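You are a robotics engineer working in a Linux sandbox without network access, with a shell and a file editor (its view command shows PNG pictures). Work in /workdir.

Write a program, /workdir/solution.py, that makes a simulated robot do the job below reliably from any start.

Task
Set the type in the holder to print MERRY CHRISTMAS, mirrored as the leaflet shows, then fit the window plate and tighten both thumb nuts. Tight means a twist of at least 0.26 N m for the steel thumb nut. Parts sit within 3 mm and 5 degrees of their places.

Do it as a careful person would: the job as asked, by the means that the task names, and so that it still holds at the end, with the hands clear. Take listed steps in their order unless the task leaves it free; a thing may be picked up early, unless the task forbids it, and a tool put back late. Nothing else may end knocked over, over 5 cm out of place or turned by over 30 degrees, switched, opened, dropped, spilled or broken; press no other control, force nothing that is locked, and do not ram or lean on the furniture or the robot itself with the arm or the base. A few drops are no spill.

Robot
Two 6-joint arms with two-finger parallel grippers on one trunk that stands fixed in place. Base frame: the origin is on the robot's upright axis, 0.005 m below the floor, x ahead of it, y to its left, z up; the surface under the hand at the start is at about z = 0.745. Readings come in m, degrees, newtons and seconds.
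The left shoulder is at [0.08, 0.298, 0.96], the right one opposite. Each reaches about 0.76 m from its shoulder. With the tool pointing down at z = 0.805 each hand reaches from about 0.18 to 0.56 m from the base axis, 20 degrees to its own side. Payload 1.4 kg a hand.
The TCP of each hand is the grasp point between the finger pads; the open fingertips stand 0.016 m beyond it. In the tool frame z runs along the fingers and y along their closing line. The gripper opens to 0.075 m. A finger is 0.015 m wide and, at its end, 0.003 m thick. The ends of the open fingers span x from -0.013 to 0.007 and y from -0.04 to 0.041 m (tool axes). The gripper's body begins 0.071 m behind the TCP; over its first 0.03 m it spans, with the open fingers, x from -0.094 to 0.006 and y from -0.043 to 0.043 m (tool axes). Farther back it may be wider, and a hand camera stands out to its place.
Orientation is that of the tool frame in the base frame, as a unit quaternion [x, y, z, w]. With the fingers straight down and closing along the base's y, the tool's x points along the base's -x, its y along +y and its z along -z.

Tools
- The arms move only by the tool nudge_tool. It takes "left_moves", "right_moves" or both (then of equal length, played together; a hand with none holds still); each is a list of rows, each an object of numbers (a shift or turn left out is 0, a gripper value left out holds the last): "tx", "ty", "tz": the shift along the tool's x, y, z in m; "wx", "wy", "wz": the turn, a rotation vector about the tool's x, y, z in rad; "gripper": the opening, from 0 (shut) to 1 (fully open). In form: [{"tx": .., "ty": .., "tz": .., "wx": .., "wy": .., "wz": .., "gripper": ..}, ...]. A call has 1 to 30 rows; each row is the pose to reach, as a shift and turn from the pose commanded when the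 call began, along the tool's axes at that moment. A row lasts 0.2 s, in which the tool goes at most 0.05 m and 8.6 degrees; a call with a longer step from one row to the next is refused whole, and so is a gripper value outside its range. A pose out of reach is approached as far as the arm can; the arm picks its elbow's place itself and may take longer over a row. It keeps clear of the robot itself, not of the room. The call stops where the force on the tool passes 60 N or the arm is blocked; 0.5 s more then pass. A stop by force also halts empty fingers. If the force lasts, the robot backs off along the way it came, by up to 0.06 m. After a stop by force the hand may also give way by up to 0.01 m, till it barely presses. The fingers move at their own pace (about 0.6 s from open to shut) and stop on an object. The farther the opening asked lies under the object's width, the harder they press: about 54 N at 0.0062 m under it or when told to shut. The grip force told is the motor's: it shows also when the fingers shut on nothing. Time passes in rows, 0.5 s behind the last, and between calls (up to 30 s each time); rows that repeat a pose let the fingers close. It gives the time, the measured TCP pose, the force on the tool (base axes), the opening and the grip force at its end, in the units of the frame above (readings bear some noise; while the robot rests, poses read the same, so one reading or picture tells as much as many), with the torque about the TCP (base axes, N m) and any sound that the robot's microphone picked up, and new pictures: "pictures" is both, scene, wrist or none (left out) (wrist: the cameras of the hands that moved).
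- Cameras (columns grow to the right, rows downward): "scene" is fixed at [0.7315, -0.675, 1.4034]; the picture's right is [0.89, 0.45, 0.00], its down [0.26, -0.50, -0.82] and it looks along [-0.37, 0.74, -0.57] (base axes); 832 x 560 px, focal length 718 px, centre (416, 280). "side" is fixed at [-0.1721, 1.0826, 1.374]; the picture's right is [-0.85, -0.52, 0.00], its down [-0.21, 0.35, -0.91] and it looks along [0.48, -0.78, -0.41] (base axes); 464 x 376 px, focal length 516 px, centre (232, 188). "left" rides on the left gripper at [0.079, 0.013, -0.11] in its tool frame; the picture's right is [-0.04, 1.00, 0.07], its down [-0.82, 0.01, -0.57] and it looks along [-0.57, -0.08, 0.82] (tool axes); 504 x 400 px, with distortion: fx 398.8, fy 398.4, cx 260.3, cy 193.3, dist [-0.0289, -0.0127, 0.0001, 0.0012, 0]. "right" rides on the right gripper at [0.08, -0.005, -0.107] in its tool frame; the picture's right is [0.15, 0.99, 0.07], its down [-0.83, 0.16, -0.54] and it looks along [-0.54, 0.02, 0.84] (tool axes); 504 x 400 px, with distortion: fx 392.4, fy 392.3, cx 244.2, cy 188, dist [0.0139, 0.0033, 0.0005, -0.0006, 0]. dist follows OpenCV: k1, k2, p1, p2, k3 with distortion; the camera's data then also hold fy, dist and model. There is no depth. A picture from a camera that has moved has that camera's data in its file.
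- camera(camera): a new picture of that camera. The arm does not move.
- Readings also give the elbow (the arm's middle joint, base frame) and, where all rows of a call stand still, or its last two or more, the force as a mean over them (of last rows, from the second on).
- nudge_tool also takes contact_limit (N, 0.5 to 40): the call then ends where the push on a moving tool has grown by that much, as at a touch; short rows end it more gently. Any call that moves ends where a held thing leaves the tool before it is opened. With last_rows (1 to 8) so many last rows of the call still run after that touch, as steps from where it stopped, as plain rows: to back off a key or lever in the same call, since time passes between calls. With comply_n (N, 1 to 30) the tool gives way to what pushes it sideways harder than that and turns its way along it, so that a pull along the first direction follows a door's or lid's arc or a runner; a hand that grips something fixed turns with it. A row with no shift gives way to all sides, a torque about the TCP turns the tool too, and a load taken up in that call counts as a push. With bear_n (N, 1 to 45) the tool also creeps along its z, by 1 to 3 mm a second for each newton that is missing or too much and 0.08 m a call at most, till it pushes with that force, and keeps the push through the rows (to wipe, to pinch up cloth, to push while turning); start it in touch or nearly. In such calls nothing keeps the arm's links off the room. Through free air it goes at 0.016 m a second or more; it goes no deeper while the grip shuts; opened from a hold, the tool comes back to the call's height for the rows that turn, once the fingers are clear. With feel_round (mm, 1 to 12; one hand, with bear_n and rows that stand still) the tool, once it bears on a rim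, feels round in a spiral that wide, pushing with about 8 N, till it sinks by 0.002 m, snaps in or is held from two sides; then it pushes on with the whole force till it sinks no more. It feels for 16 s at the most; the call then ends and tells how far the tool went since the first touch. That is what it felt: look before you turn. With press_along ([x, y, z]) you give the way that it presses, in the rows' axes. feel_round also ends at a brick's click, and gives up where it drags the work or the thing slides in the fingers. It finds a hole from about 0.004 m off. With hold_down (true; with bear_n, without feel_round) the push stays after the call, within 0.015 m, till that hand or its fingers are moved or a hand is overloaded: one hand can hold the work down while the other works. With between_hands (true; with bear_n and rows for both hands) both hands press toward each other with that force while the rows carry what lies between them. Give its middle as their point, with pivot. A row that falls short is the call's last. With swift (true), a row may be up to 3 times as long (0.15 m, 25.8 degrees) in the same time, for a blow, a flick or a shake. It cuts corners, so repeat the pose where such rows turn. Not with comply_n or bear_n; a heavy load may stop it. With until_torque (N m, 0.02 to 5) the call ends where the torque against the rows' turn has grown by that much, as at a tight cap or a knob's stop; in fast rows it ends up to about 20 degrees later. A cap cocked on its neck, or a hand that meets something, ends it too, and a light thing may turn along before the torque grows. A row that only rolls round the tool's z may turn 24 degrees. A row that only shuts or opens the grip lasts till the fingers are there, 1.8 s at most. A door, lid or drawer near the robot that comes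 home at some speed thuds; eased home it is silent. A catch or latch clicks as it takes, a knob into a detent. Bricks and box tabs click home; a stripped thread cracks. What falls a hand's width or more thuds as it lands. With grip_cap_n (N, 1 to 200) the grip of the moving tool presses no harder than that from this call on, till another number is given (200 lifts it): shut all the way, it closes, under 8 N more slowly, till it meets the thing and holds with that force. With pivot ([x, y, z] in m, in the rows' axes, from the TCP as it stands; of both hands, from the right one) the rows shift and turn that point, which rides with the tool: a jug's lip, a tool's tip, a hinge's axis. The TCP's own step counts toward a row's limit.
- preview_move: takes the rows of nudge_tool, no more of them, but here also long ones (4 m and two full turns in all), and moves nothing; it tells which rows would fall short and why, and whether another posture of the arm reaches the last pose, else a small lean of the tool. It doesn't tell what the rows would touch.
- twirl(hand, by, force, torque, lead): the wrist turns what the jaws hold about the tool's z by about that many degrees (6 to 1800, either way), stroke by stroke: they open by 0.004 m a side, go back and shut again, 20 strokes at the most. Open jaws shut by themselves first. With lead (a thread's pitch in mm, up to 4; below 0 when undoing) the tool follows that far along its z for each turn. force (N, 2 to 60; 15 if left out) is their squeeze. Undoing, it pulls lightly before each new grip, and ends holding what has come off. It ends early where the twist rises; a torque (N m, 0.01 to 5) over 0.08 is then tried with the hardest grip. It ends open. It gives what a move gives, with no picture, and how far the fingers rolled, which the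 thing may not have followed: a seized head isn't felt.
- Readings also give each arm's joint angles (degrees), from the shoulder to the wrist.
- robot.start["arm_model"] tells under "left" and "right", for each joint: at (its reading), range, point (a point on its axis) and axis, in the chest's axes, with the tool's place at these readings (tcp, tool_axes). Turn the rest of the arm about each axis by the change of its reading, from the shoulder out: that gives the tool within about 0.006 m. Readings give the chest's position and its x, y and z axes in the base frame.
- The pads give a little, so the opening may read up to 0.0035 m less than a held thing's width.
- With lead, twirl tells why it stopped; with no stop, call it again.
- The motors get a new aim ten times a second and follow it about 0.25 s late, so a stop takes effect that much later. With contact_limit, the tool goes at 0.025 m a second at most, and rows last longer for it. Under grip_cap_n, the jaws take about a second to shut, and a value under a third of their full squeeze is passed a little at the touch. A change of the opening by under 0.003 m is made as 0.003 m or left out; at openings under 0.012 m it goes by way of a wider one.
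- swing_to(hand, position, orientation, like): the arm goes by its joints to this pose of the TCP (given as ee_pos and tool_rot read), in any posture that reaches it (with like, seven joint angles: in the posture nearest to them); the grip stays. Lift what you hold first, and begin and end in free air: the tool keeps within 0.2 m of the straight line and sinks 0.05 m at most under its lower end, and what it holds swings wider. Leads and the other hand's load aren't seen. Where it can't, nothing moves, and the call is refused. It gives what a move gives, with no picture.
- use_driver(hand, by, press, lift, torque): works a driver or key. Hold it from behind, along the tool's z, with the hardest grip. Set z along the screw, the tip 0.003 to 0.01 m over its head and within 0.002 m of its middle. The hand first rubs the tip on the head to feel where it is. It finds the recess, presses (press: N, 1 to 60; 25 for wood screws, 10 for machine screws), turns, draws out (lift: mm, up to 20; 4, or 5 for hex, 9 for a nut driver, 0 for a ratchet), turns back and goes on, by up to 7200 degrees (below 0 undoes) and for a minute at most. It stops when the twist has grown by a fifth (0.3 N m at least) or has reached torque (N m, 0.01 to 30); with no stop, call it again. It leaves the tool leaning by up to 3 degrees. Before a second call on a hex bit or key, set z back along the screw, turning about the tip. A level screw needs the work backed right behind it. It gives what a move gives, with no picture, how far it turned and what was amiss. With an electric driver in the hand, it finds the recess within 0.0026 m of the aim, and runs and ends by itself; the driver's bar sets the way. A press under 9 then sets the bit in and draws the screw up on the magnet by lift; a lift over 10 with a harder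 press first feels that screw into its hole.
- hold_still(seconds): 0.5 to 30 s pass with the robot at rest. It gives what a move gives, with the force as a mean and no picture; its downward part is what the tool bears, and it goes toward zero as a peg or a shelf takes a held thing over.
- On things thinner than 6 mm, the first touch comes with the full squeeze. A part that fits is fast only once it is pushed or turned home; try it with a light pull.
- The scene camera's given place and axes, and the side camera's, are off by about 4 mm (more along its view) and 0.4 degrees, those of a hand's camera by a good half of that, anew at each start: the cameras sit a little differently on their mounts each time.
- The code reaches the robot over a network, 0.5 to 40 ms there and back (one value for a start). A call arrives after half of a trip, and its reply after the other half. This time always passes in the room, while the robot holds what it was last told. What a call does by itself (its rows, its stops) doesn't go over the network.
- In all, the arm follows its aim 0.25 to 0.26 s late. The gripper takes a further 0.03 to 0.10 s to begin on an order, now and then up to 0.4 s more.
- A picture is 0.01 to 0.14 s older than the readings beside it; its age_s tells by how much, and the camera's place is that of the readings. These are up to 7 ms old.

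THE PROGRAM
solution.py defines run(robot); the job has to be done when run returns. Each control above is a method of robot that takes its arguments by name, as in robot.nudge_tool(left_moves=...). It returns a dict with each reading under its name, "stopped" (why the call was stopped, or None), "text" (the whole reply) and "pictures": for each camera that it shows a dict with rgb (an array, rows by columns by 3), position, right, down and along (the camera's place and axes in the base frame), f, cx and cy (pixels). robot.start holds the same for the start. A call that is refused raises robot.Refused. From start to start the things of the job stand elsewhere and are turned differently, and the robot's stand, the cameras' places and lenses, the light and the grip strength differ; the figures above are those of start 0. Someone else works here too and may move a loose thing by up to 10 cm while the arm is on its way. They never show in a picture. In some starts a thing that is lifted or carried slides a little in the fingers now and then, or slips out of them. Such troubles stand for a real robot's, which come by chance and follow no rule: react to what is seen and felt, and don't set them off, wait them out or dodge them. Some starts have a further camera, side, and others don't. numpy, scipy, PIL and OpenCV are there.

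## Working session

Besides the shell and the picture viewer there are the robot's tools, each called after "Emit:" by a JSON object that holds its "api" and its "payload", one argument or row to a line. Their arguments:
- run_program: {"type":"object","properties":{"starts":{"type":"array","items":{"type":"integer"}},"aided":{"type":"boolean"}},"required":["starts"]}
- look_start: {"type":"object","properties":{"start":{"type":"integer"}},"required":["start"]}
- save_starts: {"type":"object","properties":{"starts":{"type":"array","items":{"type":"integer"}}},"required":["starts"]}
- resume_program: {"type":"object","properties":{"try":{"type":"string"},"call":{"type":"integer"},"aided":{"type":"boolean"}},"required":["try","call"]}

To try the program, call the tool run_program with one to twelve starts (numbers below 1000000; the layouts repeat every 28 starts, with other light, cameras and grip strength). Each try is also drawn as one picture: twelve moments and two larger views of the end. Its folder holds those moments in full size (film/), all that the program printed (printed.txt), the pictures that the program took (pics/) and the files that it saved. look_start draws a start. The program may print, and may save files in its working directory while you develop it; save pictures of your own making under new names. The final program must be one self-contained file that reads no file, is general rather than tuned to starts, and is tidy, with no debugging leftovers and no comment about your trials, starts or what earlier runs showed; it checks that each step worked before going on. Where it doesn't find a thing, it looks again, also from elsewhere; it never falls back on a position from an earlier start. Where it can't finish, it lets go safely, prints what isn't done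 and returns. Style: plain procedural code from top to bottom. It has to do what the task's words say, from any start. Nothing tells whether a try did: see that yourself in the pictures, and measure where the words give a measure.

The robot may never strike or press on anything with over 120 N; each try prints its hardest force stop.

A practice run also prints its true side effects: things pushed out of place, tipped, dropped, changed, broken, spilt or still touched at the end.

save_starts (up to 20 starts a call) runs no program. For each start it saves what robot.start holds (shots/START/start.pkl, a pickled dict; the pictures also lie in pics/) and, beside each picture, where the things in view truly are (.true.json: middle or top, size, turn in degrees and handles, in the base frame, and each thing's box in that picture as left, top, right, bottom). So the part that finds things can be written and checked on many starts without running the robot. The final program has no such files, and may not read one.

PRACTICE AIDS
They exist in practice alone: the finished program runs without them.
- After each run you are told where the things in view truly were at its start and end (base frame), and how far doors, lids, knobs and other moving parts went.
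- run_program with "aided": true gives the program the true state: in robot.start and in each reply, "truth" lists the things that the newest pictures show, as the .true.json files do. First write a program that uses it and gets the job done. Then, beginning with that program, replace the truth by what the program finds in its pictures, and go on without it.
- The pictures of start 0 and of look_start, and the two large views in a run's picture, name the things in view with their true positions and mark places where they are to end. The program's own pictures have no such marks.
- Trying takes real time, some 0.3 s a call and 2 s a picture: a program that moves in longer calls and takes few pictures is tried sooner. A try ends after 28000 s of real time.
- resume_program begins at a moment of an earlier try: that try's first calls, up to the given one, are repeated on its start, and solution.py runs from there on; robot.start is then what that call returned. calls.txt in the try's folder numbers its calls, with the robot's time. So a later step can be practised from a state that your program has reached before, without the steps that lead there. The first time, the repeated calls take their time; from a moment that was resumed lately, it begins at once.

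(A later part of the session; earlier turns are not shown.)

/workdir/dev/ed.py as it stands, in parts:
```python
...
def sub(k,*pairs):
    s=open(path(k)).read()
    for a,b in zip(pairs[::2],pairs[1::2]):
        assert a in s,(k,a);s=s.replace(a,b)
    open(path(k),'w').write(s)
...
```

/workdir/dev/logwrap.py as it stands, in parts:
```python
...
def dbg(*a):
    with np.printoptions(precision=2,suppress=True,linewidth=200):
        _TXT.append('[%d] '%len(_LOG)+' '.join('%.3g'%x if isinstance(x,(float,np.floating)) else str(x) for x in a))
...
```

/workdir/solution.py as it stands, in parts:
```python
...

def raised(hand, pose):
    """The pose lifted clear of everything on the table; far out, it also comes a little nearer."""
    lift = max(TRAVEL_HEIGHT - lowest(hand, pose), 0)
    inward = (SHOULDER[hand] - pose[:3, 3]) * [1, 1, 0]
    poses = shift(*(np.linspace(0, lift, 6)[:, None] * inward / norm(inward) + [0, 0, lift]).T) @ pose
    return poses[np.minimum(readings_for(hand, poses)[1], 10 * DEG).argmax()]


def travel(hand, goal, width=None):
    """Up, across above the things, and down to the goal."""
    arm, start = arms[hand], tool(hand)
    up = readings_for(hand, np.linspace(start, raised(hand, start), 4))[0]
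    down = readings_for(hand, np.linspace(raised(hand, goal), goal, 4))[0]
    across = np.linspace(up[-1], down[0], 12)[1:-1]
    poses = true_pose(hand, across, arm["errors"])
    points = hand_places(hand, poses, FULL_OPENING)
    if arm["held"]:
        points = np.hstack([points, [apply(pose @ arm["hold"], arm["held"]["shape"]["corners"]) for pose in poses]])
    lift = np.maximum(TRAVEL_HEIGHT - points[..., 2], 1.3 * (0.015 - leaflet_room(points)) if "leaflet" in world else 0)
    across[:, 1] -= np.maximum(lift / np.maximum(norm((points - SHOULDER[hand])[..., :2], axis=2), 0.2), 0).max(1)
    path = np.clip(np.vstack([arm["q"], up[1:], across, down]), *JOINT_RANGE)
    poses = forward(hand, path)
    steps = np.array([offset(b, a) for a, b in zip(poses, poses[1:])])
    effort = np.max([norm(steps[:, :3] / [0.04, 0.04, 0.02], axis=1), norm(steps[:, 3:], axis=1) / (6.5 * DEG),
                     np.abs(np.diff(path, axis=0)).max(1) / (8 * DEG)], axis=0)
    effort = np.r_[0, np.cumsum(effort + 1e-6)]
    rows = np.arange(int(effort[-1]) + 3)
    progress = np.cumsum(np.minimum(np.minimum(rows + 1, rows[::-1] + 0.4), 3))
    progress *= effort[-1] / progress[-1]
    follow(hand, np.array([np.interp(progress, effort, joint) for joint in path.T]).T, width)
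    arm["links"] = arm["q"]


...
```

```bash
cd /workdir && cat src/k_arrange.py src/l_type.py
```

```text
# ---------------------------------------------------------------- bringing things within easy reach

def ready_poses(thing):
    """Poses on free spots from which a thing can go straight to its place in the holder, and their costs."""
    if thing["kind"] == "plate":
        return plate_stages(thing)
    if thing["kind"] == "nut":
        return handy_poses(thing, np.eye(4), [(hand, upright_grips(thing)[0]) for hand in HANDS if not nut_of(hand)])
    return handy_poses(thing, np.eye(4), zip(HANDS, setting_grips(thing)[::3]))


def plan_ready(thing, ignored=()):
    """A move that makes a thing ready. A lying block is stood up by the wrist, or first laid where that can be done."""
    if thing["kind"] == "plate":
        return plan_move(thing, window_grips(thing), *ready_poses(thing), ignored=[*ignored, *things_of("battens")])
    grips, (goals, costs) = carrying_grips(thing), ready_poses(thing)
    if thing["kind"] == "nut" or not is_lying(thing):
        return plan_move(thing, grips, goals, costs, ignored=ignored)
    alignment = np.array([-pose[:3, 2] @ thing["pose"][:3, 2] for pose, _, _ in grips])
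    axis, corners = np.abs(thing["pose"][2, :2]).argmin(), thing["shape"]["corners"]
    angles = np.array([0, 1, -1, 2, -2]) * (11, 8)[axis] * DEG
    tilts = [above(tilt, -apply(tilt, corners)[:, 2].min()) for tilt in spin(axis, angles)]
    plan = plan_move(thing, [one for one, along in zip(grips, alignment) if along > 0.4 and one[2] < 2.5],
                     np.vstack([goals @ tilt for tilt in tilts]), (costs + 3 * np.abs(angles)[:, None]).ravel(), ignored=ignored)
    steep = min((one for one, along in zip(grips, alignment) if along > 0.62), key=lambda one: one[2], default=grips[0])
    flat = pose_of(np.zeros(3), np.round(spin(2, -heading(thing["pose"][:, 2:]))[:3, :3] @ thing["pose"][:3, :3]))
    flat = spin(1, 8 * DEG * (axis == 0)) @ flat
    return plan or plan_move(thing, grips, *handy_poses(thing, flat, [(hand, steep) for hand in HANDS]), ignored=ignored)


def shunt(thing, plan):
    """Move a thing to a free spot and make sure how it lies afterwards."""
    there = take(thing, plan) and put_down(plan["hand"], plan["goal"])
    if not there or thing["kind"] == "block" and not thing["sign"] and not is_lying(thing):
        find_again(thing)
    mark("shunted")


def make_ready(things):
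    """Do one move toward making one of the things ready, if need be by taking away what hems it in."""
    for thing in things:
        plan = plan_ready(thing)
        if plan:
            shunt(thing, plan)
            return True
    for thing in things:
        others = [other for other in loose_things(("block", "nut", "plate")) if other is not thing]
        plan = plan_ready(thing, others)
        if plan:
            points = hand_places(plan["hand"], thing["pose"] @ plan["grip"], plan["width"] + GAPE)
            for other in others:
                plan = box_distances(points, other).min() < 0.006 and plan_ready(other)
                if plan:
                    shunt(other, plan)
                    return True
    return False


def stud_place(side, height):
    return np.array([side * STUD_X, 0, height]) * world["unit"]


def holder_goal():
    """A pose of the holder, wholly on the mat or wholly before it, at which upright hands reach all of it."""
    mat, edge = world["mat"], -world["mat size"][1]
    poses = []
    for across, floor in ((edge + 0.04, MAT_TOP), (edge - 0.066, TABLE_TOP)):
        pose = mat @ shift(0, across, floor - MAT_TOP + HOLDER_HEIGHT * world["unit"])
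        poses.append(pose @ shift(-pose[1, 3] / pose[1, 0]))
    on_mat, before = poses
    return shift(max(0.4 - on_mat[0, 3], 0)) @ on_mat if on_mat[0, 3] < 0.43 else shift(min(0.39 - before[0, 3], 0)) @ before


def holder_way(goal):
    """Poses of the holder, two centimetres apart, from where it is to the goal."""
    start = world["holder"]["pose"]
    step = offset(goal, start)
    return [displaced(start, step * share) for share in np.linspace(0, 1, 3 + int(norm(step[:3]) / 0.02))]


def slide_holder(goal):
    """Take the holder by its studs, one in each hand, and walk it to the goal just above the mat."""
    holder, plans = world["holder"], []
    for hand in HANDS:
        stud = apply(holder["pose"], stud_place(-SIDE[hand], 11))
        grips = [(grip_pose(stud, spin(2, yaw * DEG)[:3, 1], pitch * DEG), 0.012, pitch * DEG)
                 for yaw in range(-60, 61, 15) for pitch in range(0, 56, 5)]
        plans.append(plan_move(holder, grips, goal[None], hands=[hand]))
    if not all(plans):
        raise Unfinished("the holder is out of reach")
    work_with(HANDS[0])
    holding = [plan["hand"] for plan in plans if close_on(holder, plan, 20)]
    if len(holding) == 2:
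        carrying = {hand: inv(holder["pose"]) @ tool(hand) for hand in HANDS}
        height = max(holder["pose"][2, 3], goal[2, 3]) + 0.012
        for pose in [above(pose, height - pose[2, 3]) for pose in holder_way(goal)] + [goal]:
            if all(arms[hand]["width"] > 0.002 for hand in HANDS):
                for hand in HANDS:
                    glide(hand, pose @ carrying[hand], 0.015)
                relocate(holder, pose)
    for hand in holding:
        let_go(hand)


def see_holder():
    """Look at the whole holder from above and note where it is. Gives the view."""
    holder = world["holder"]
    hand = max(HANDS, key=lambda hand: norm(offset(rest_pose(hand), tool(hand))[:3]))
    for reach in (0.12, 0.2, 0):
        for view in close_views(apply(holder["pose"], holder["shape"]["corners"]), 1, hand):
            score, pose, _ = fit_holder(view, whole_shape(holder), holder["pose"], covers_for(holder))
            if score > 0.45:
                covers = [(thing["shape"]["boxes"], pose @ thing["seat"]) for thing in seated_things()] + covers_for(holder)
                relocate(holder, fit([view], holder["shape"], pose, np.repeat((0.001, 0.002), 3), (2.5, 1.5), covers)[0])
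                return view
        if reach:
            place = holder["pose"][:2, 3]
            views = views_of_area(np.maximum(place - reach, (0.2, -0.5)), place + reach)[:5]
            poses = holder["pose"] @ spin(2, np.arange(-45, 46, 1.5) * DEG)
            shape = whole_shape(holder)
            relocate(holder, search_outline(views, dict(shape, edges=shape["edges"][::4]), poses, reach, 0.002)[0][1])
    raise Unfinished("the holder was lost from sight")


def bring_holder_near():
    """Clear a way for the holder and move it to where the hands can work on it."""
    holder, goal = world["holder"], holder_goal()
    for _ in range(30):
        if np.all(np.abs(offset(goal, holder["pose"])) < (0.025, 0.035, 0.005, 2.5 * DEG, 2.5 * DEG, 10 * DEG)):
            world["reserved"] = []
            return
        world["reserved"] = [dict(holder, pose=pose) for pose in holder_way(goal)[1:]]
        in_way = [thing for thing in loose_things() if min(
            box_distances(apply(thing["pose"], thing["shape"]["corners"]), one).min() for one in world["reserved"]) < 0.014]
        dbg("IN WAY", [thing["sign"] for thing in in_way], goal[:3, 3])
        if not in_way:
            slide_holder(goal)
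            see_holder()
            mark("slid")
        elif not make_ready(in_way):
            break
    raise Unfinished("the holder could not be brought within reach")


# ---------------------------------------------------------------- setting the type

def slot_seat(slot):
    """A slot's pose in the holder."""
    row, k = slot
    return shift(*np.array([(len(ROWS[row]) // 2 - k) * 17.5, POCKET_Y[row], -POCKET_DEPTH]) * world["unit"])


def set_blocks():
    return {thing["slot"]: thing for thing in seated_things() if thing["kind"] == "block"}


def off_slot(block):
    """How far along its row a set block is from its place."""
    return (block["seat"] - slot_seat(block["slot"]))[0, 3]


def packed(slot, side):
    """How far from its place a slot's block is when the row is pushed together toward one side (1 or -1)."""
    row, k = slot
    before = k if side > 0 else len(ROWS[row]) - 1 - k
    return side * (POCKET_ENDS[row] - (before + 0.5) * BLOCK_WIDTH) * world["unit"] - slot_seat(slot)[0, 3]


def free_stretch(slot):
    """How far from its place, to either side, a slot's block has room."""
    (row, k), limits = slot, []
    for side in (-1, 1):
        neighbour = set_blocks().get((row, k - side))
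        at_end = not 0 <= k - side < len(ROWS[row])
        limits.append(off_slot(neighbour) + side * 0.5 * world["unit"] if neighbour else
                      packed(slot, side) if at_end else side * 0.012)
    return limits


def open_slots():
    """The slots that may be filled next: each row grows from both ends, so that its play is left for the last block."""
    slots = []
    for row, text in enumerate(ROWS):
        empty = [k for k in range(len(text)) if (row, k) not in set_blocks()]
        slots += [(row, k) for k in sorted(set(empty[:1] + empty[-1:])) if k != len(text) // 2 or len(empty) == 1]
    return slots


def inspect_type():
    """Look how each set block sits. One that does not stand in its pocket counts as loose again."""
    view, holder = see_holder(), world["holder"]
    shifts = square_shifts(0.008, 0.0008) @ holder["pose"][:3, :3].T
    for slot, block in set_blocks().items():
        face = dict(block["shape"], edges=top_edges(block))
        pose = shift(*shifts[merits([view], face, block["pose"], shifts).argmax()]) @ block["pose"]
        pose = fit([view], face, pose, (0.003, 0.003, 0.0001, 0.002, 0.002, 0.1), (2, 1.5), axes=holder["pose"][:3, :3])[0]
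        block.update(pose=pose, seat=inv(holder["pose"]) @ pose, merit=merit([view], face, pose))
        if block["merit"] < 0.42 or abs((block["seat"] - slot_seat(slot))[1, 3]) > 0.0022:
            dbg("UNSEATED", slot, block["merit"], (block["seat"] - slot_seat(slot))[:3, 3] / MM)
            del block["seat"]
            if block["merit"] < 0.42:
                find_again(block)
    dbg("  type", *["%s %.1f %.1f %.0f %.2f;" % (b["sign"], off_slot(b) / MM, (b["seat"] - slot_seat(s))[1, 3] / MM, wrap(heading(b["seat"]), np.pi) / DEG, b["merit"]) for s, b in sorted(set_blocks().items())])


def shift_block(block, along):
    """Slide a set block in its pocket to so far from its place, and square it."""
    holder = world["holder"]
    way = spin(2, np.pi * (block["seat"][0, 0] < 0))
    change = inv(block["seat"]) @ slot_seat(block["slot"]) @ shift(along) @ way
    plan = plan_move(block, setting_grips(block), block["pose"][None], ignored=[holder] + seated_things())
    dbg("SHIFT", block["slot"], off_slot(block) / MM, along / MM)
    if plan:
        hand = plan["hand"]
        work_with(hand)
        if close_on(block, plan):
            goal = block["pose"] @ change @ inv(arms[hand]["hold"])
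            steer(hand, goal, (0.0005, 0.0015, 2 * DEG, 1 * DEG), tries=3, touching=True)
            let_go(hand, 0.008)
    inspect_type()


def plan_setting(block, slot):
    holder, ways = world["holder"], spin(2, np.array([0, np.pi] if block["sign"] in "HI*" else [0]))
    if block["pose"][2, 2] > 0.99:
        return plan_move(block, setting_grips(block), holder["pose"] @ slot_seat(slot) @ ways, ignored=seated_things())


def insert(hand, slot, bias):
    """Dip the held block's near edge into the pocket, draw it to the wall and its neighbour, and stand it down.

    bias: how far to aim off, along and across the row. Tells whether it went in; if not, it is lifted out again."""
    arm, holder, unit, seat = arms[hand], world["holder"], world["unit"], slot_seat(slot)
    block, outward, (low, high) = arm["held"], np.sign(seat[0, 3]), free_stretch(slot)
    way = spin(2, np.pi * (arm["hold"][0, 0] * SIDE[hand] > 0))
    room = min((high - low) / 2, 0.0045)
    entry = (high - room if outward > 0 else low + room) + bias[0]
    final = packed(slot, outward) + 0.0005 * outward if outward else entry

    def at(along, across, up, tilt=9 * DEG):
        leaning = shift(0, -12.5 * unit) @ spin(0, tilt) @ shift(0, 12.5 * unit)
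        return seat @ shift(along, across * MM + bias[1], (up + POCKET_DEPTH) * unit) @ leaning @ way

    def go(place, sideways, height, **options):
        line_up(hand, place, (sideways * MM, height * MM, 1.5 * DEG, 0.7 * DEG), **options)

    def see_pocket():
        block["pose"] = held_pose(hand)
        confirm(look(hand), holder, 0.003)
        return (inv(seat) @ over_holder(hand))[:3, 3]

    if norm(offset(over_holder(hand), seat)[:3]) > 0.06:
        carry(hand, holder["pose"] @ at(entry, 2.5, 34))
    view = see_held(hand)
    if not (view and confirm(view, holder)):
        return False
    go(at(entry, 2.5, 26), room / MM / 4, 1.5, tries=4)
    if sinks(hand, at(entry, 2.5, 17)) and sinks(hand, at(entry, 2.5, 4)):
        see_pocket()
        go(at(entry, 2.5, 3), 1.2, 2, tries=2, touching=True)
        go(at(entry, 2.5, -2.2), 1.5, 0.9, tries=2, touching=True)
        dbg("  dipped", offset(inv(seat) @ over_holder(hand), way) / np.repeat((MM, DEG), 3))
        go(at(final, -1.3, -2.5), 0.8, 1.2, tries=2, touching=True)
        go(at(final, -1.3, -6.5), 0.5, 1, tries=1, touching=True)
        dbg("  down", offset(inv(seat) @ over_holder(hand), way) / np.repeat((MM, DEG), 3))
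        glide(hand, tool_for(hand, at(final, 0, -8, 0)), 0.004)
        along, across, up = see_pocket()
        dbg("  SEATED", slot, offset(inv(seat) @ over_holder(hand), way) / np.repeat((MM, DEG), 3))
        if up < 0.003 and arm["held"]:
            block.update(slot=slot, seat=seat @ shift(along) @ way)
            relocate(holder, holder["pose"])
            let_go(hand, 0.008)
            return True
    rise_to(hand, 32 * unit)
    return False


def set_aside(hand):
    """Put down what the hand holds, on a free spot. Tells whether it is then seen there."""
    thing = arms[hand]["held"]
    if not thing:
        return False
    goals, costs = plate_stages(thing) if thing["kind"] == "plate" else spot_poses(thing, held_pose(hand))
    costs = costs + strain(hand, goals @ inv(arms[hand]["hold"]))
    return put_down(hand, goals[costs.argmin()])


def set_block(block, slot, plan):
    """Take a block to its slot. If it does not go in, it is put aside."""
    hand = plan["hand"]
    if take(block, plan):
        for bias in np.array([(0, 0), (0, -1), (1.2, 1.2), (-1.2, -2)]) * MM:
            if not arms[hand]["held"] or insert(hand, slot, bias):
                break
    lost = "seat" not in block and not set_aside(hand)
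    inspect_type()
    if lost:
        find_again(block)
    mark("set")


def make_gap(slot):
    """If a slot's neighbours leave it too little room, push one of them aside. Tells whether it did."""
    (row, k), (low, high) = slot, free_stretch(slot)
    gains = [(side * (packed(block["slot"], side) - off_slot(block)), side, block) for side in (-1, 1)
             for block in [set_blocks().get((row, k - side))] if block]
    gain, side, block = max(gains, key=lambda one: one[0], default=(0, 0, None))
    if high - low < 0.0032 and gain > 0.0009:
        shift_block(block, packed(block["slot"], side) + side * 0.0005)
        return True
    return False


def true_up_type():
    """Even out the rows till every block is well within 3 mm and 5 degrees of its place."""
    for _ in range(8):
        errors = {slot: max(abs(off_slot(block)) / 0.0021, abs(wrap(heading(block["seat"]), np.pi)) / (3.5 * DEG))
                  for slot, block in set_blocks().items()}
        if open_slots() or max(errors.values()) < 1:
            return
        block = set_blocks()[max(errors, key=errors.get)]
        shift_block(block, 0.0006 * np.sign(off_slot(block)))


def set_type():
    """Fill both rows."""
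    searches = 0
    for _ in range(90):
        if not open_slots():
            true_up_type()
        slots = open_slots()
        if not slots:
            return
        bring_holder_near()
        blocks = loose_things(["block"])
        pairs = [(block, (row, k)) for row, k in slots for block in blocks if block["sign"] == ROWS[row][k]]
        plans = [(plan_setting(block, slot), block, slot) for block, slot in pairs]
        plan, block, slot = min((one for one in plans if one[0]), key=lambda one: one[0]["cost"], default=[None] * 3)
        if plan:
            if not make_gap(slot):
                set_block(block, slot, plan)
        elif not make_ready([block for block, _ in pairs] + [block for block in blocks if not block["sign"]]):
            searches += 1
            if searches > 3:
                break
            find_all_again()
    raise Unfinished("not every block could be found and set")
```

```bash
cd /workdir && cat src/m_plate.py src/n_nuts.py; cat dev/e6.py dev/build.py dev/lib.py dev/ed.py dev/show.sh
```

```text
# ---------------------------------------------------------------- fitting the plate

def edge_grip(plate, x, y, closing, pitch, width):
    """A grip on two upright edges of the plate, with the fingers' ends down to its lower face."""
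    unit, height = world["unit"], 0.004 * np.cos(pitch) + 0.006 * abs(np.sin(pitch))
    return plate["pose"] @ grip_pose((x * unit, y * unit, height - 0.0005), closing, pitch), width * unit, abs(pitch)


def tab_grips(plate):
    """Grips across a tab, with the camera beyond its end."""
    return [edge_grip(plate, end * STUD_X, 0, (0, -end, 0), pitch * DEG, 34) for pitch in (10, 0, 20, 30) for end in (1, -1)]


def window_grips(plate):
    """Grips with a finger in a window: on the middle bar, or on a corner."""
    grips = [edge_grip(plate, 0, 0, (0, side, 0), pitch * DEG, 20.6) for side in (1, -1) for pitch in range(-30, 41, 10)]
    for (y, window), end, side, pitch in itertools.product(((-24.4, 81.5), (24.4, 64)), (1, -1), (1, -1), range(16, 57, 4)):
        grips.append(edge_grip(plate, end * (window + 97.5) / 2, y, (side, 0, 0), pitch * DEG, 97.5 - window))
    return grips


def plate_room(plate, pose):
    """The clearance of the plate, and of fingers at its tabs, at a pose."""
    points = apply(pose, level_grid((-150, -50), (151, 51), 2, 20.0).reshape(-1, 3) * world["unit"])
    return clearance(points, [plate]) if in_work_area(points).all() and points[:, 0].min() > 0.22 else -1


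def plate_stages(plate):
    """Free, level places for the plate, and their costs: low where a hand can take it by a tab to the holder."""
    spots = level_grid((0.3, -0.45), (0.61, 0.451), 0, 0.03).reshape(-1, 3)
    spots[:, 2] = floor_at(spots)
    poses = (shift(*spots.T)[:, None] @ spin(2, heading(world["mat"]) + np.arange(0, 360, 15) * DEG)).reshape(-1, 4, 4)
    core, rim = (off_mat((CORNERS * size * world["unit"]) @ np.swapaxes(poses[:, :3, :3], 1, 2) + poses[:, None, :3, 3])
                 for size in ((60, 25, 0), (140, 50, 0)))
    poses = poses[(core.max(1) < 0) | (rim.min(1) > 0) & (core.min(1) > 0.025)]
    costs, seat = np.full(len(poses), np.inf), world["holder"]["pose"]
    for hand in HANDS:
        for extra, grips in ((0, tab_grips(plate)[:2]), (5, window_grips(plate)[3:12:8])):
            for own in (inv(plate["pose"]) @ pose for pose, _, _ in grips):
                if extra or np.isfinite(strain(hand, seat @ own)):
                    costs = np.minimum(costs, extra + 3 * strain(hand, poses @ own))
    good = [k for k in np.flatnonzero(np.isfinite(costs)) if plate_room(plate, poses[k]) > 0.008]
    return poses[good], costs[good]


def lower_plate(hand):
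    """Lower the held plate over the type: the held end first, then the other. Tells whether both holes found their studs."""
    holder, unit = world["holder"], world["unit"]
    end = np.sign(inv(arms[hand]["hold"])[0, 3])
    near, far = stud_place(end, 0), stud_place(-end, 0)

    def at(x, y, up, tilt, yaw=0.0):
        return shift(*near + [x * MM, y * MM, up * unit]) @ spin(2, yaw * DEG) @ spin(1, end * tilt * DEG) @ shift(*-near)

    carry(hand, holder["pose"] @ at(0, 0, 38, 5))
    view = see_held(hand)
    if not (view and confirm(view, holder)):
        return False
    for x, y in ((0, 0), (-1.4, 0), (1.4, 0), (0, 1.3), (0, -1.3), (-2.8, 0), (2.8, 0), *itertools.product((-1.5, 1.5), repeat=2)):
        line_up(hand, at(x, y, 24, 5), (0.0005, 0.0015, 0.6 * DEG, 0.2 * DEG), near)
        view = see_held(hand)
        if not (view and confirm(view, holder, 0.003)):
            return False
        line_up(hand, at(x, y, 21.5, 5), (0.0004, 0.001, 0.6 * DEG, 0.2 * DEG), near)
        if sinks(hand, at(x, y, 14, 5), near):
            x, y, _ = (apply(over_holder(hand), near) - near) / MM
            for yaw, along in ((0, 0), (0.35, 0), (-0.35, 0), (0, 1), (0, -1), (0.7, 0), (-0.7, 0)):
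                line_up(hand, at(x + along, y, 14, 3, yaw), (0.0006, 0.002, 0.6 * DEG, 0.12 * DEG), near, tries=3, touching=True)
                if sinks(hand, at(x + along, y, 13, 0, yaw), far):
                    glide(hand, tool_for(hand, at(x + along, y, 0, 0, yaw)), 0.003)
                    dbg("  PLATE DOWN", offset(over_holder(hand), np.eye(4)) / np.repeat((MM, DEG), 3))
                    let_go(hand)
                    return True
                glide(hand, tool_for(hand, at(x, y, 14, 5)), 0.003)
        rise_to(hand, 25 * unit, near)
    return False


def inspect_plate():
    """Look whether the plate lies flat on the holder, over the type and the studs."""
    holder, plate = world["holder"], world["plate"]
    plate["seat"] = np.eye(4)
    view = see_holder()
    spread = (0.003, 0.003, 0.01, 0.05, 0.05, 0.02)
    trials = []
    for up, tilt in ((0, 0), (20, 0), (10, 4.5), (10, -4.5)):
        plate["pose"] = holder["pose"] @ shift(0, 0, up * MM) @ spin(1, tilt * DEG)
        trials.append(refit(view, plate, spread, 0.006))
    score, plate["pose"] = max(trials, key=lambda trial: trial[0])
    miss = offset(inv(holder["pose"]) @ plate["pose"], np.eye(4))
    dbg("  PLATE", score, miss / np.repeat((MM, DEG), 3))
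    if score < 0.4 or np.any(np.abs(miss) > (0.003, 0.003, 0.003, 5 * DEG, 1.5 * DEG, 1.5 * DEG)):
        del plate["seat"]
        if score < 0.4:
            find_again(plate)


def fit_plate():
    """Bring the plate within easy reach and the right way round, and lay it over the type."""
    holder, plate = world["holder"], world["plate"]
    for _ in range(12):
        set_type()
        if "seat" in plate:
            return
        ignored = [holder] + seated_things()
        plan = plan_move(plate, tab_grips(plate), holder["pose"][None], ignored=ignored)
        if plan:
            hand = plan["hand"]
            if take(plate, plan) and lower_plate(hand):
                inspect_plate()
            elif not set_aside(hand):
                find_again(plate)
            inspect_type()
            mark("plate")
        elif not make_ready([plate]):
            find_again(plate)
    raise Unfinished("the plate did not go on")


# ---------------------------------------------------------------- the thumb nuts

def upright_grips(nut):
    return [(grip_pose(nut["pose"][:3, 3] + [0, 0, 0.0065], spin(2, yaw * DEG)[:3, 1], 0), 2 * NUT_RADIUS * world["unit"], 0)
            for yaw in range(0, 360, 15)]


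def nut_of(hand):
    """The nut on the stud at a hand's side, or None."""
    return next((thing for thing in seated_things() if thing.get("stud") == hand), None)


def on_stud(hand, height):
    """The point so many units above the holder on the axis of the stud at a hand's side."""
    return apply(world["holder"]["pose"], stud_place(-SIDE[hand], height))


def upright(tips, yaw):
    """Tool poses straight down with the fingers' ends round given points."""
    return shift(*np.transpose(tips)) @ spin(2, yaw) @ spin(1, np.pi) @ shift(*-TIP)


def yaw_of(hand):
    return heading(tool(hand) @ spin(1, np.pi))


def stroke_ends(hand, tips):
    """The yaws at which the longest clockwise stroke round a point begins and ends."""
    yaws = np.arange(170, -171, -2) * DEG
    yaws = yaws[readings_for(hand, upright(tips, yaws))[1] > 7 * DEG]
    if len(yaws) < 45:
        raise Unfinished("a stud is out of reach")
    return yaws[0], yaws[-1]


def roll_to(hand, tips, yaw):
    """Turn the upright hand about its own axis while the fingers' ends go to a point."""
    start, first = apply(tool(hand), TIP), yaw_of(hand)
    shares = ramp(abs(yaw - first) / (7 * DEG))
    path = upright(start + np.minimum(4 * shares, 1)[:, None] * (tips - start), first + shares * (yaw - first))
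    follow(hand, readings_for(hand, path)[0])


def start_nut(hand):
    """Set the held nut on the stud and turn it till the thread holds it. Tells whether it does."""
    holder, nut, arm, unit = world["holder"], arms[hand]["held"], arms[hand], world["unit"]
    first, last = stroke_ends(hand, on_stud(hand, STUD_HEIGHT))

    def at(x, y, up):
        turned = heading(inv(holder["pose"]) @ upright(np.zeros(3), first) @ arm["hold"])
        return shift(*stud_place(-SIDE[hand], STUD_HEIGHT + up) + [x * MM, y * MM, 0]) @ spin(2, turned)

    for x, y in ((0, 0), (0, 0), (1.5, 0), (-1.5, 0), (0, 1.5), (0, -1.5)):
        carry(hand, holder["pose"] @ at(x, y, 14))
        view = see_held(hand)
        if not (view and confirm(view, holder)):
            return False
        line_up(hand, at(x, y, 2.5), (0.0005, 0.0012, 1 * DEG, 3 * DEG))
        sinks(hand, at(x, y, -3))
        roll_to(hand, apply(tool(hand), TIP) - [0, 0, 0.003], last)
        low = tool(hand)
        glide(hand, above(low, 0.008), 0.002)
        view = see_held(hand)
        if view and confirm(view, holder):
            dbg("  PULLED", (over_holder(hand) - at(0, 0, 0))[:3, 3] / MM, offset(tool(hand), low)[2] / MM)
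            if over_holder(hand)[2, 3] < STUD_HEIGHT * unit + 0.003:
                glide(hand, low, 0.002)
                nut.update(stud=hand, seat=at(0, 0, -2))
                arm["held"] = None
                grip(hand, arm["width"] + 0.012)
                return True
    return False


def see_nut(hand):
    """Look at the nut on the hand's stud. Gives its height above the plate, or None if it is not there."""
    holder, nut, view = world["holder"], nut_of(hand), look(hand)
    confirm(view, holder)
    heights = np.arange(0, 0.019, 0.0002)
    seat = shift(*stud_place(-SIDE[hand], PLATE_THICKNESS) - [0, 0, 0.002])
    shifts = (square_shifts(0.0005, 0.0005)[:, None] + heights[:, None] * UP).reshape(-1, 3)
    scores = merits([view], nut["shape"], holder["pose"] @ seat, shifts)
    height = shifts[scores.argmax(), 2]
    dbg("  NUT", scores.max(), height / MM - 2)
    nut["seat"] = above(seat, height)
    return height - 0.002 if scores.max() > 0.3 else None


def grasp_nut(hand, yaw, force):
    """Grip the nut on the hand's stud, with the fingers' ends just above the plate. Tells whether it is there."""
    roll_to(hand, on_stud(hand, PLATE_THICKNESS + 3), yaw)
    height = see_nut(hand)
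    steer(hand, upright(on_stud(hand, PLATE_THICKNESS + 3), yaw), (0.0012, 0.0015, 2 * DEG, 4 * DEG), tries=2, touching=True)
    return abs(grip(hand, 0, force) - 2 * NUT_RADIUS * world["unit"]) < 0.003


def run_nut_down(hand):
    """Turn the nut with a light grip till it is on the plate and the pads slip on it."""
    arm, home = arms[hand], on_stud(hand, PLATE_THICKNESS + 3)
    first, last = stroke_ends(hand, home)
    for _ in range(45):
        if not grasp_nut(hand, first, 6):
            break
        roll_to(hand, np.r_[home[:2], apply(tool(hand), TIP)[2] - 0.002], last)
        lag = yaw_of(hand) - last
        dbg("  stroke", lag / DEG, (arm["aim"] - arm["q"]) / DEG, (apply(tool(hand), TIP) - home) / MM)
        grip(hand, arm["width"] + 0.012)
        mark("stroke")
        if lag > 1 * DEG and nut_of(hand)["seat"][2, 3] < 0.007:
            return True
    return False


def screw_on_nuts():
    """Put a nut on each stud and run it down."""
    holder = world["holder"]
    for _ in range(14):
        hands, nuts = [hand for hand in HANDS if not nut_of(hand)], loose_things(["nut"])
        if not hands:
            return
        yaws = spin(2, np.arange(0, 360, 30) * DEG)
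        plans = [(plan_move(nut, upright_grips(nut), shift(*on_stud(hand, STUD_HEIGHT)) @ yaws, hands=[hand], ignored=[holder]), nut)
                 for hand in hands for nut in nuts if nut["pose"][2, 2] > 0.995]
        plan, nut = min((one for one in plans if one[0]), key=lambda one: one[0]["cost"], default=(None, None))
        if plan:
            hand = plan["hand"]
            if take(nut, plan) and start_nut(hand):
                mark("started")
                run_nut_down(hand)
                let_go(hand, 0.004)
                mark("down")
            elif not set_aside(hand):
                find_again(nut)
        elif not make_ready(nuts):
            find_all_again()
    raise Unfinished("the thumb nuts did not go on")


def run(robot):
    wake(robot)
    for h in HANDS: calibrate(h);mark('cal')
    survey();mark('survey')
    print(''.join(t['sign'] or '?' for t in things_of('block')),len(things_of('nut')),round(world['plate']['merit'],2))
    bring_holder_near();mark('near')
    set_type();mark('type');print('type')
    fit_plate();print('plate')
    screw_on_nuts();print('nuts')
    for h in HANDS: work_with(h)
    mark('end')
"""build.py [final] [extra.py] [state=RUN:CALL ...]"""
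import sys,glob,re,pickle,base64,zlib
s=''.join(open(f).read() for f in sorted(glob.glob('/workdir/src/*.py')))
if 'final' in sys.argv:
    s=re.sub(r'^ *(dbg|mark)\(.*\n','',s,flags=re.M).rstrip()+'\n'
else:
    S={}
    for a in sys.argv[1:]:
        if a.startswith('state='):
            r,c=a[6:].split(':');S[a[6:]]=base64.b64encode(zlib.compress(pickle.load(open(f'/workdir/runs/{r}/log.pkl','rb'))[2][int(c)]))
        else: s+=open(a).read()
    if S: s+=f'''
def restore(robot):
    import pickle,base64,zlib
    S={{k:pickle.loads(zlib.decompress(base64.b64decode(v))) for k,v in {S!r}.items()}}
    r=robot.hold_still(seconds=0.5)
    k=min(S,key=lambda k:sum(norm(forward(h,S[k][0][h]['q'])[:3,3]-r[h+'_ee_pos']) for h in HANDS))
    a,w=S[k];arms.update(a);world.update(w);world['robot']=robot;take_readings(r);return k
'''
    s+=open('/workdir/dev/logwrap.py').read()
compile(s,'solution.py','exec');open('/workdir/solution.py','w').write(s);print(len(s.splitlines()),'lines')
import os;os.environ['OMP_NUM_THREADS']=os.environ['OPENBLAS_NUM_THREADS']='1'
import glob,sys,pickle,time
for _f in sorted(glob.glob('/workdir/src/*.py')): exec(compile(open(_f).read(),_f,'exec'))
from plot import panel,grid
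from tr import things
np.set_printoptions(precision=2,suppress=True,linewidth=170)
def oldviews(s):
    import gridfit
    M,log=gridfit.load(f'/workdir/runs/007_start{s}/log.pkl');P=pickle.load(open(f'/workdir/dev/P{s}.pkl','rb'));V=[]
    for i,(t,R) in P.items():
        v=view_of(log[i]['pictures'][log[i]['h']],pose_of(t,R));v['hand']=log[i]['h'];v['log']=log[i];V.append(v)
    return V
def draw(view,items,zoom=2,centre=None,half=None,gain=1.3):
    im=view['rgb'];o=np.zeros(2)
    if centre is not None:
        c=project(view,np.array(centre,float)).round();o=c-half;im=cv2.getRectSubPix(im.astype(np.uint8),(2*half+1,2*half+1),tuple(map(float,c)))
    im=cv2.convertScaleAbs(cv2.resize(im,None,fx=zoom,fy=zoom,interpolation=cv2.INTER_CUBIC).clip(0,255),alpha=gain)[...,::-1].copy()
    for k,(sh,pose,*cov) in enumerate(items):
        e=in_sight(view,sh,pose,*cov)
        for p in (project(view,apply(pose,e[:,:3]))-o+.5)*zoom-.5: cv2.circle(im,tuple((p*16).round().astype(int).tolist()),14,[(0,255,0),(255,0,255),(0,255,255),(255,255,0)][k%4],-1,cv2.LINE_AA,4)
    return im
class Log:
    """replay of a run's log"""
    def __init__(s,run):
        if not os.path.isdir(f'/workdir/runs/{run}'): run=os.path.basename(sorted(glob.glob(f'/workdir/runs/*_start{run}'))[-1])
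        s.run=run;s.start,s.calls,s.state=pickle.load(open(f'/workdir/runs/{run}/log.pkl','rb'))
    def pic(s,i):
        (h,p),=s.calls[i][2]['pictures'].items();return h,dict(p,rgb=cv2.imdecode(p['rgb'],1))
    def restore(s,i):
        a,w=pickle.loads(s.state[i]);arms.update(a);world.update(w)
def dbg(*a): print(*['%.3g'%x if isinstance(x,(float,np.floating)) else x for x in a])
def mark(*a): pass
class Stub:
    def __init__(s,L): s.L=L;s.start=dict(L.start,pictures={k:dict(p,rgb=cv2.imdecode(p['rgb'],1)) for k,p in L.start['pictures'].items()})
    def swing_to(s,**k): return s.start
    hold_still=nudge_tool=swing_to
    def camera(s,camera): return {'pictures':dict([s.L.pic(s.i)])}
def views(L,lo=0,hi=10**9):
    R=world['robot']=Stub(L)
    for i,(n,k,r) in enumerate(L.calls[:hi]):
        if i<lo-12 or isinstance(r,str): continue
        if 'left_ee_pos' in r: take_readings(r)
        if n=='camera' and i>=lo and k['camera'] in HANDS: R.i=i;yield dict(look(k['camera']),i=i)
def truth(s):
    """true things in the calibrated frame (start state)"""
    T=things(s);H=T[0];u=H['size'][0]/260;Z=world['holder']['pose']@inv(shift(*H['centre'][:2],H['foot_top_z'][0]+19.5*u)@spin(2,H['yaw']*DEG))
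    for t in T: t['pose']=Z@shift(*t['centre'][:2],t['foot_top_z'][0])@spin(2,t['yaw']*DEG);t['mid']=apply(Z,t['centre'])
    return T[1:]
import glob,re
def path(k): return glob.glob(f'/workdir/src/{k}_*.py')[0]
def sub(k,*pairs):
    s=open(path(k)).read()
    for a,b in zip(pairs[::2],pairs[1::2]):
        assert a in s,(k,a);s=s.replace(a,b)
    open(path(k),'w').write(s)
def fn(name,text):
    """replace the function name by text"""
    for p in glob.glob('/workdir/src/*.py'):
        s=open(p).read();m=re.search(r'^def %s\(.*?\n\n\n'%name,s,flags=re.M|re.S)
        if m: open(p,'w').write(s[:m.start()]+(text.strip('\n')+'\n\n\n' if text else '')+s[m.end():]);return
    raise KeyError(name)
#!/bin/bash
# show.sh run from to [grep -v pattern]
awk -v a=$2 -v b=$3 '{if(match($0,/^\[[0-9]+\]/))n=substr($0,2,RLENGTH-2)+0; if(n>=a&&n<=b)print}' /workdir/runs/$1/dbg.txt | grep -Ev "${4:-steer}" | sed -E 's/np.float64//g;s/array//g;s/([0-9]\.[0-9]{2})[0-9]+/\1/g;s/\[ +/[/g;s/ +\]/]/g' | tr -s ' ' | cut -c1-200
```

```bash
cd /workdir/dev && cat logwrap.py && cat > names.py <<'E'
"""undefined / unused global names in solution.py"""
import symtable,builtins,sys,ast
src=open('/workdir/solution.py').read();t=symtable.symtable(src,'s','exec')
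defined={s.get_name() for s in t.get_symbols() if s.is_assigned() or s.is_imported() or s.is_namespace()}
used=set()
def walk(t):
    for s in t.get_symbols():
        if s.is_referenced() and (s.is_global() or t.get_type()=='module'):
            used.add(s.get_name())
            if s.get_name() not in defined and not hasattr(builtins,s.get_name()): print('UNDEFINED',s.get_name(),'in',t.get_name())
    for c in t.get_children(): walk(c)
walk(t);print('unused globals:',sorted(defined-used))
tree=ast.parse(src);F={f.name:f for f in tree.body if isinstance(f,ast.FunctionDef)}
for f in F.values():
    st={n.id for n in ast.walk(f) if isinstance(n,ast.Name) and isinstance(n.ctx,ast.Store)}|{a.arg for a in f.args.args}
    ld={n.id for n in ast.walk(f) if isinstance(n,ast.Name) and isinstance(n.ctx,ast.Load)}
    if st-ld-{'_'}: print('unused locals',f.name,st-ld-{'_'})
    for c in ast.walk(f):
        if isinstance(c,ast.Call) and isinstance(c.func,ast.Name) and c.func.id in F:
            if c.func.id in st: print('SHADOWED',f.name,c.func.id);continue
            g=F[c.func.id].args
            if any(isinstance(a,ast.Starred) for a in c.args) or g.vararg: continue
            n=len(c.args)+sum(k.arg in [a.arg for a in g.args] for k in c.keywords)
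            if not len(g.args)-len(g.defaults)<=n<=len(g.args): print('ARGS',f.name,c.func.id,c.lineno)
print('long lines:',sum(len(l)>130 for l in src.splitlines() if 'dbg(' not in l))
E
python - <<'E'
from ed import *
sub('c','''    rows = np.arange(int(effort[-1]) + 3)
    progress = np.cumsum(np.minimum(np.minimum(rows + 1, rows[::-1] + 0.4), 3))
    progress *= effort[-1] / progress[-1]
''','''    progress = effort[-1] * ramp(effort[-1])
''','''def raised(hand, pose):''','''def ramp(count):
    """How much of a move is done after each row, for one that takes so many rows at full speed."""
    rows = np.arange(int(count) + 3)
    progress = np.cumsum(np.minimum(np.minimum(rows + 1, rows[::-1] + 0.4), 3))
    return progress / progress[-1]


def raised(hand, pose):''')
E
cd .. && python dev/build.py dev/e6.py && python dev/names.py; cat dev/h2.py
```

```text
# ---- development logging
import pickle as _pk, time as _tm, traceback as _tb, builtins as _bi
_LOG=[];_TXT=[];_STATE={}
def dbg(*a):
    with np.printoptions(precision=2,suppress=True,linewidth=200):
        _TXT.append('[%d] '%len(_LOG)+' '.join('%.3g'%x if isinstance(x,(float,np.floating)) else str(x) for x in a))
class _Rec:
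    def __init__(s,r): s._r=r;s.start=r.start;s.Refused=r.Refused
    def __getattr__(s,n):
        def f(**k):
            try: r=getattr(s._r,n)(**k)
            except s._r.Refused as e:
                _LOG.append((n,k,str(e)));dbg('REFUSED',n,e);raise
            _LOG.append((n,k,_pack(r)))
            if r.get('stopped'): dbg('STOPPED',r['stopped'])
            odd={a:b for a,b in r.items() if not a.startswith(('left_','right_','chest','left joints allow','right joints allow')) and a not in('stopped','text','pictures','clock','taken','truth')}
            if odd: dbg('SAID',n,odd)
            return r
        return f
def _pack(r):
    d={a:b for a,b in r.items() if a not in('text','pictures')}
    d['pictures']={k:dict(c,rgb=cv2.imencode('.png',c['rgb'])[1]) for k,c in r.get('pictures',{}).items()}
    return d
def mark(name):
    _STATE[len(_LOG)]=_pk.dumps((arms,{k:v for k,v in world.items() if k not in('robot','views')}));dbg('MARK',name)
_run=run
def run(robot):
    t=_tm.time();c=_tm.process_time()
    try: _run(_Rec(robot))
    except Exception: dbg(_tb.format_exc());_bi.print(_tb.format_exc()[-300:])
    _bi.print('real %.0f cpu %.0f'%(_tm.time()-t,_tm.process_time()-c))
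    _pk.dump((_pack(robot.start),_LOG,_STATE),open('log.pkl','wb'));open('dbg.txt','w').write('\n'.join(_TXT)+'\n')
2255 lines
unused globals: []
unused locals grasp_nut {'height'}
long lines: 3
from lib import *
for run,c in (('016_start4',271),('016_start7',303),('016_start21',267)):
    L=Log(run);L.restore(c);plate=world['plate']
    world['things']=[t for t in world['things'] if t['kind']!='block']+[dict(plate,kind='battens')]
    t0=time.time();g,cs=plate_stages(plate);t1=time.time()
    p=plan_move(plate,window_grips(plate),g,cs,ignored=world['things'][-1:])
    print(run,plate['pose'][:3,3],heading(plate['pose'])/DEG,len(g),t1-t0,time.time()-t1,p and (p['hand'],p['cost'],p['goal'][:3,3],heading(p['goal'])/DEG,p['width'],np.arccos(-(plate["pose"] @ inv(p["hold"]))[2, 2]) / DEG))
```

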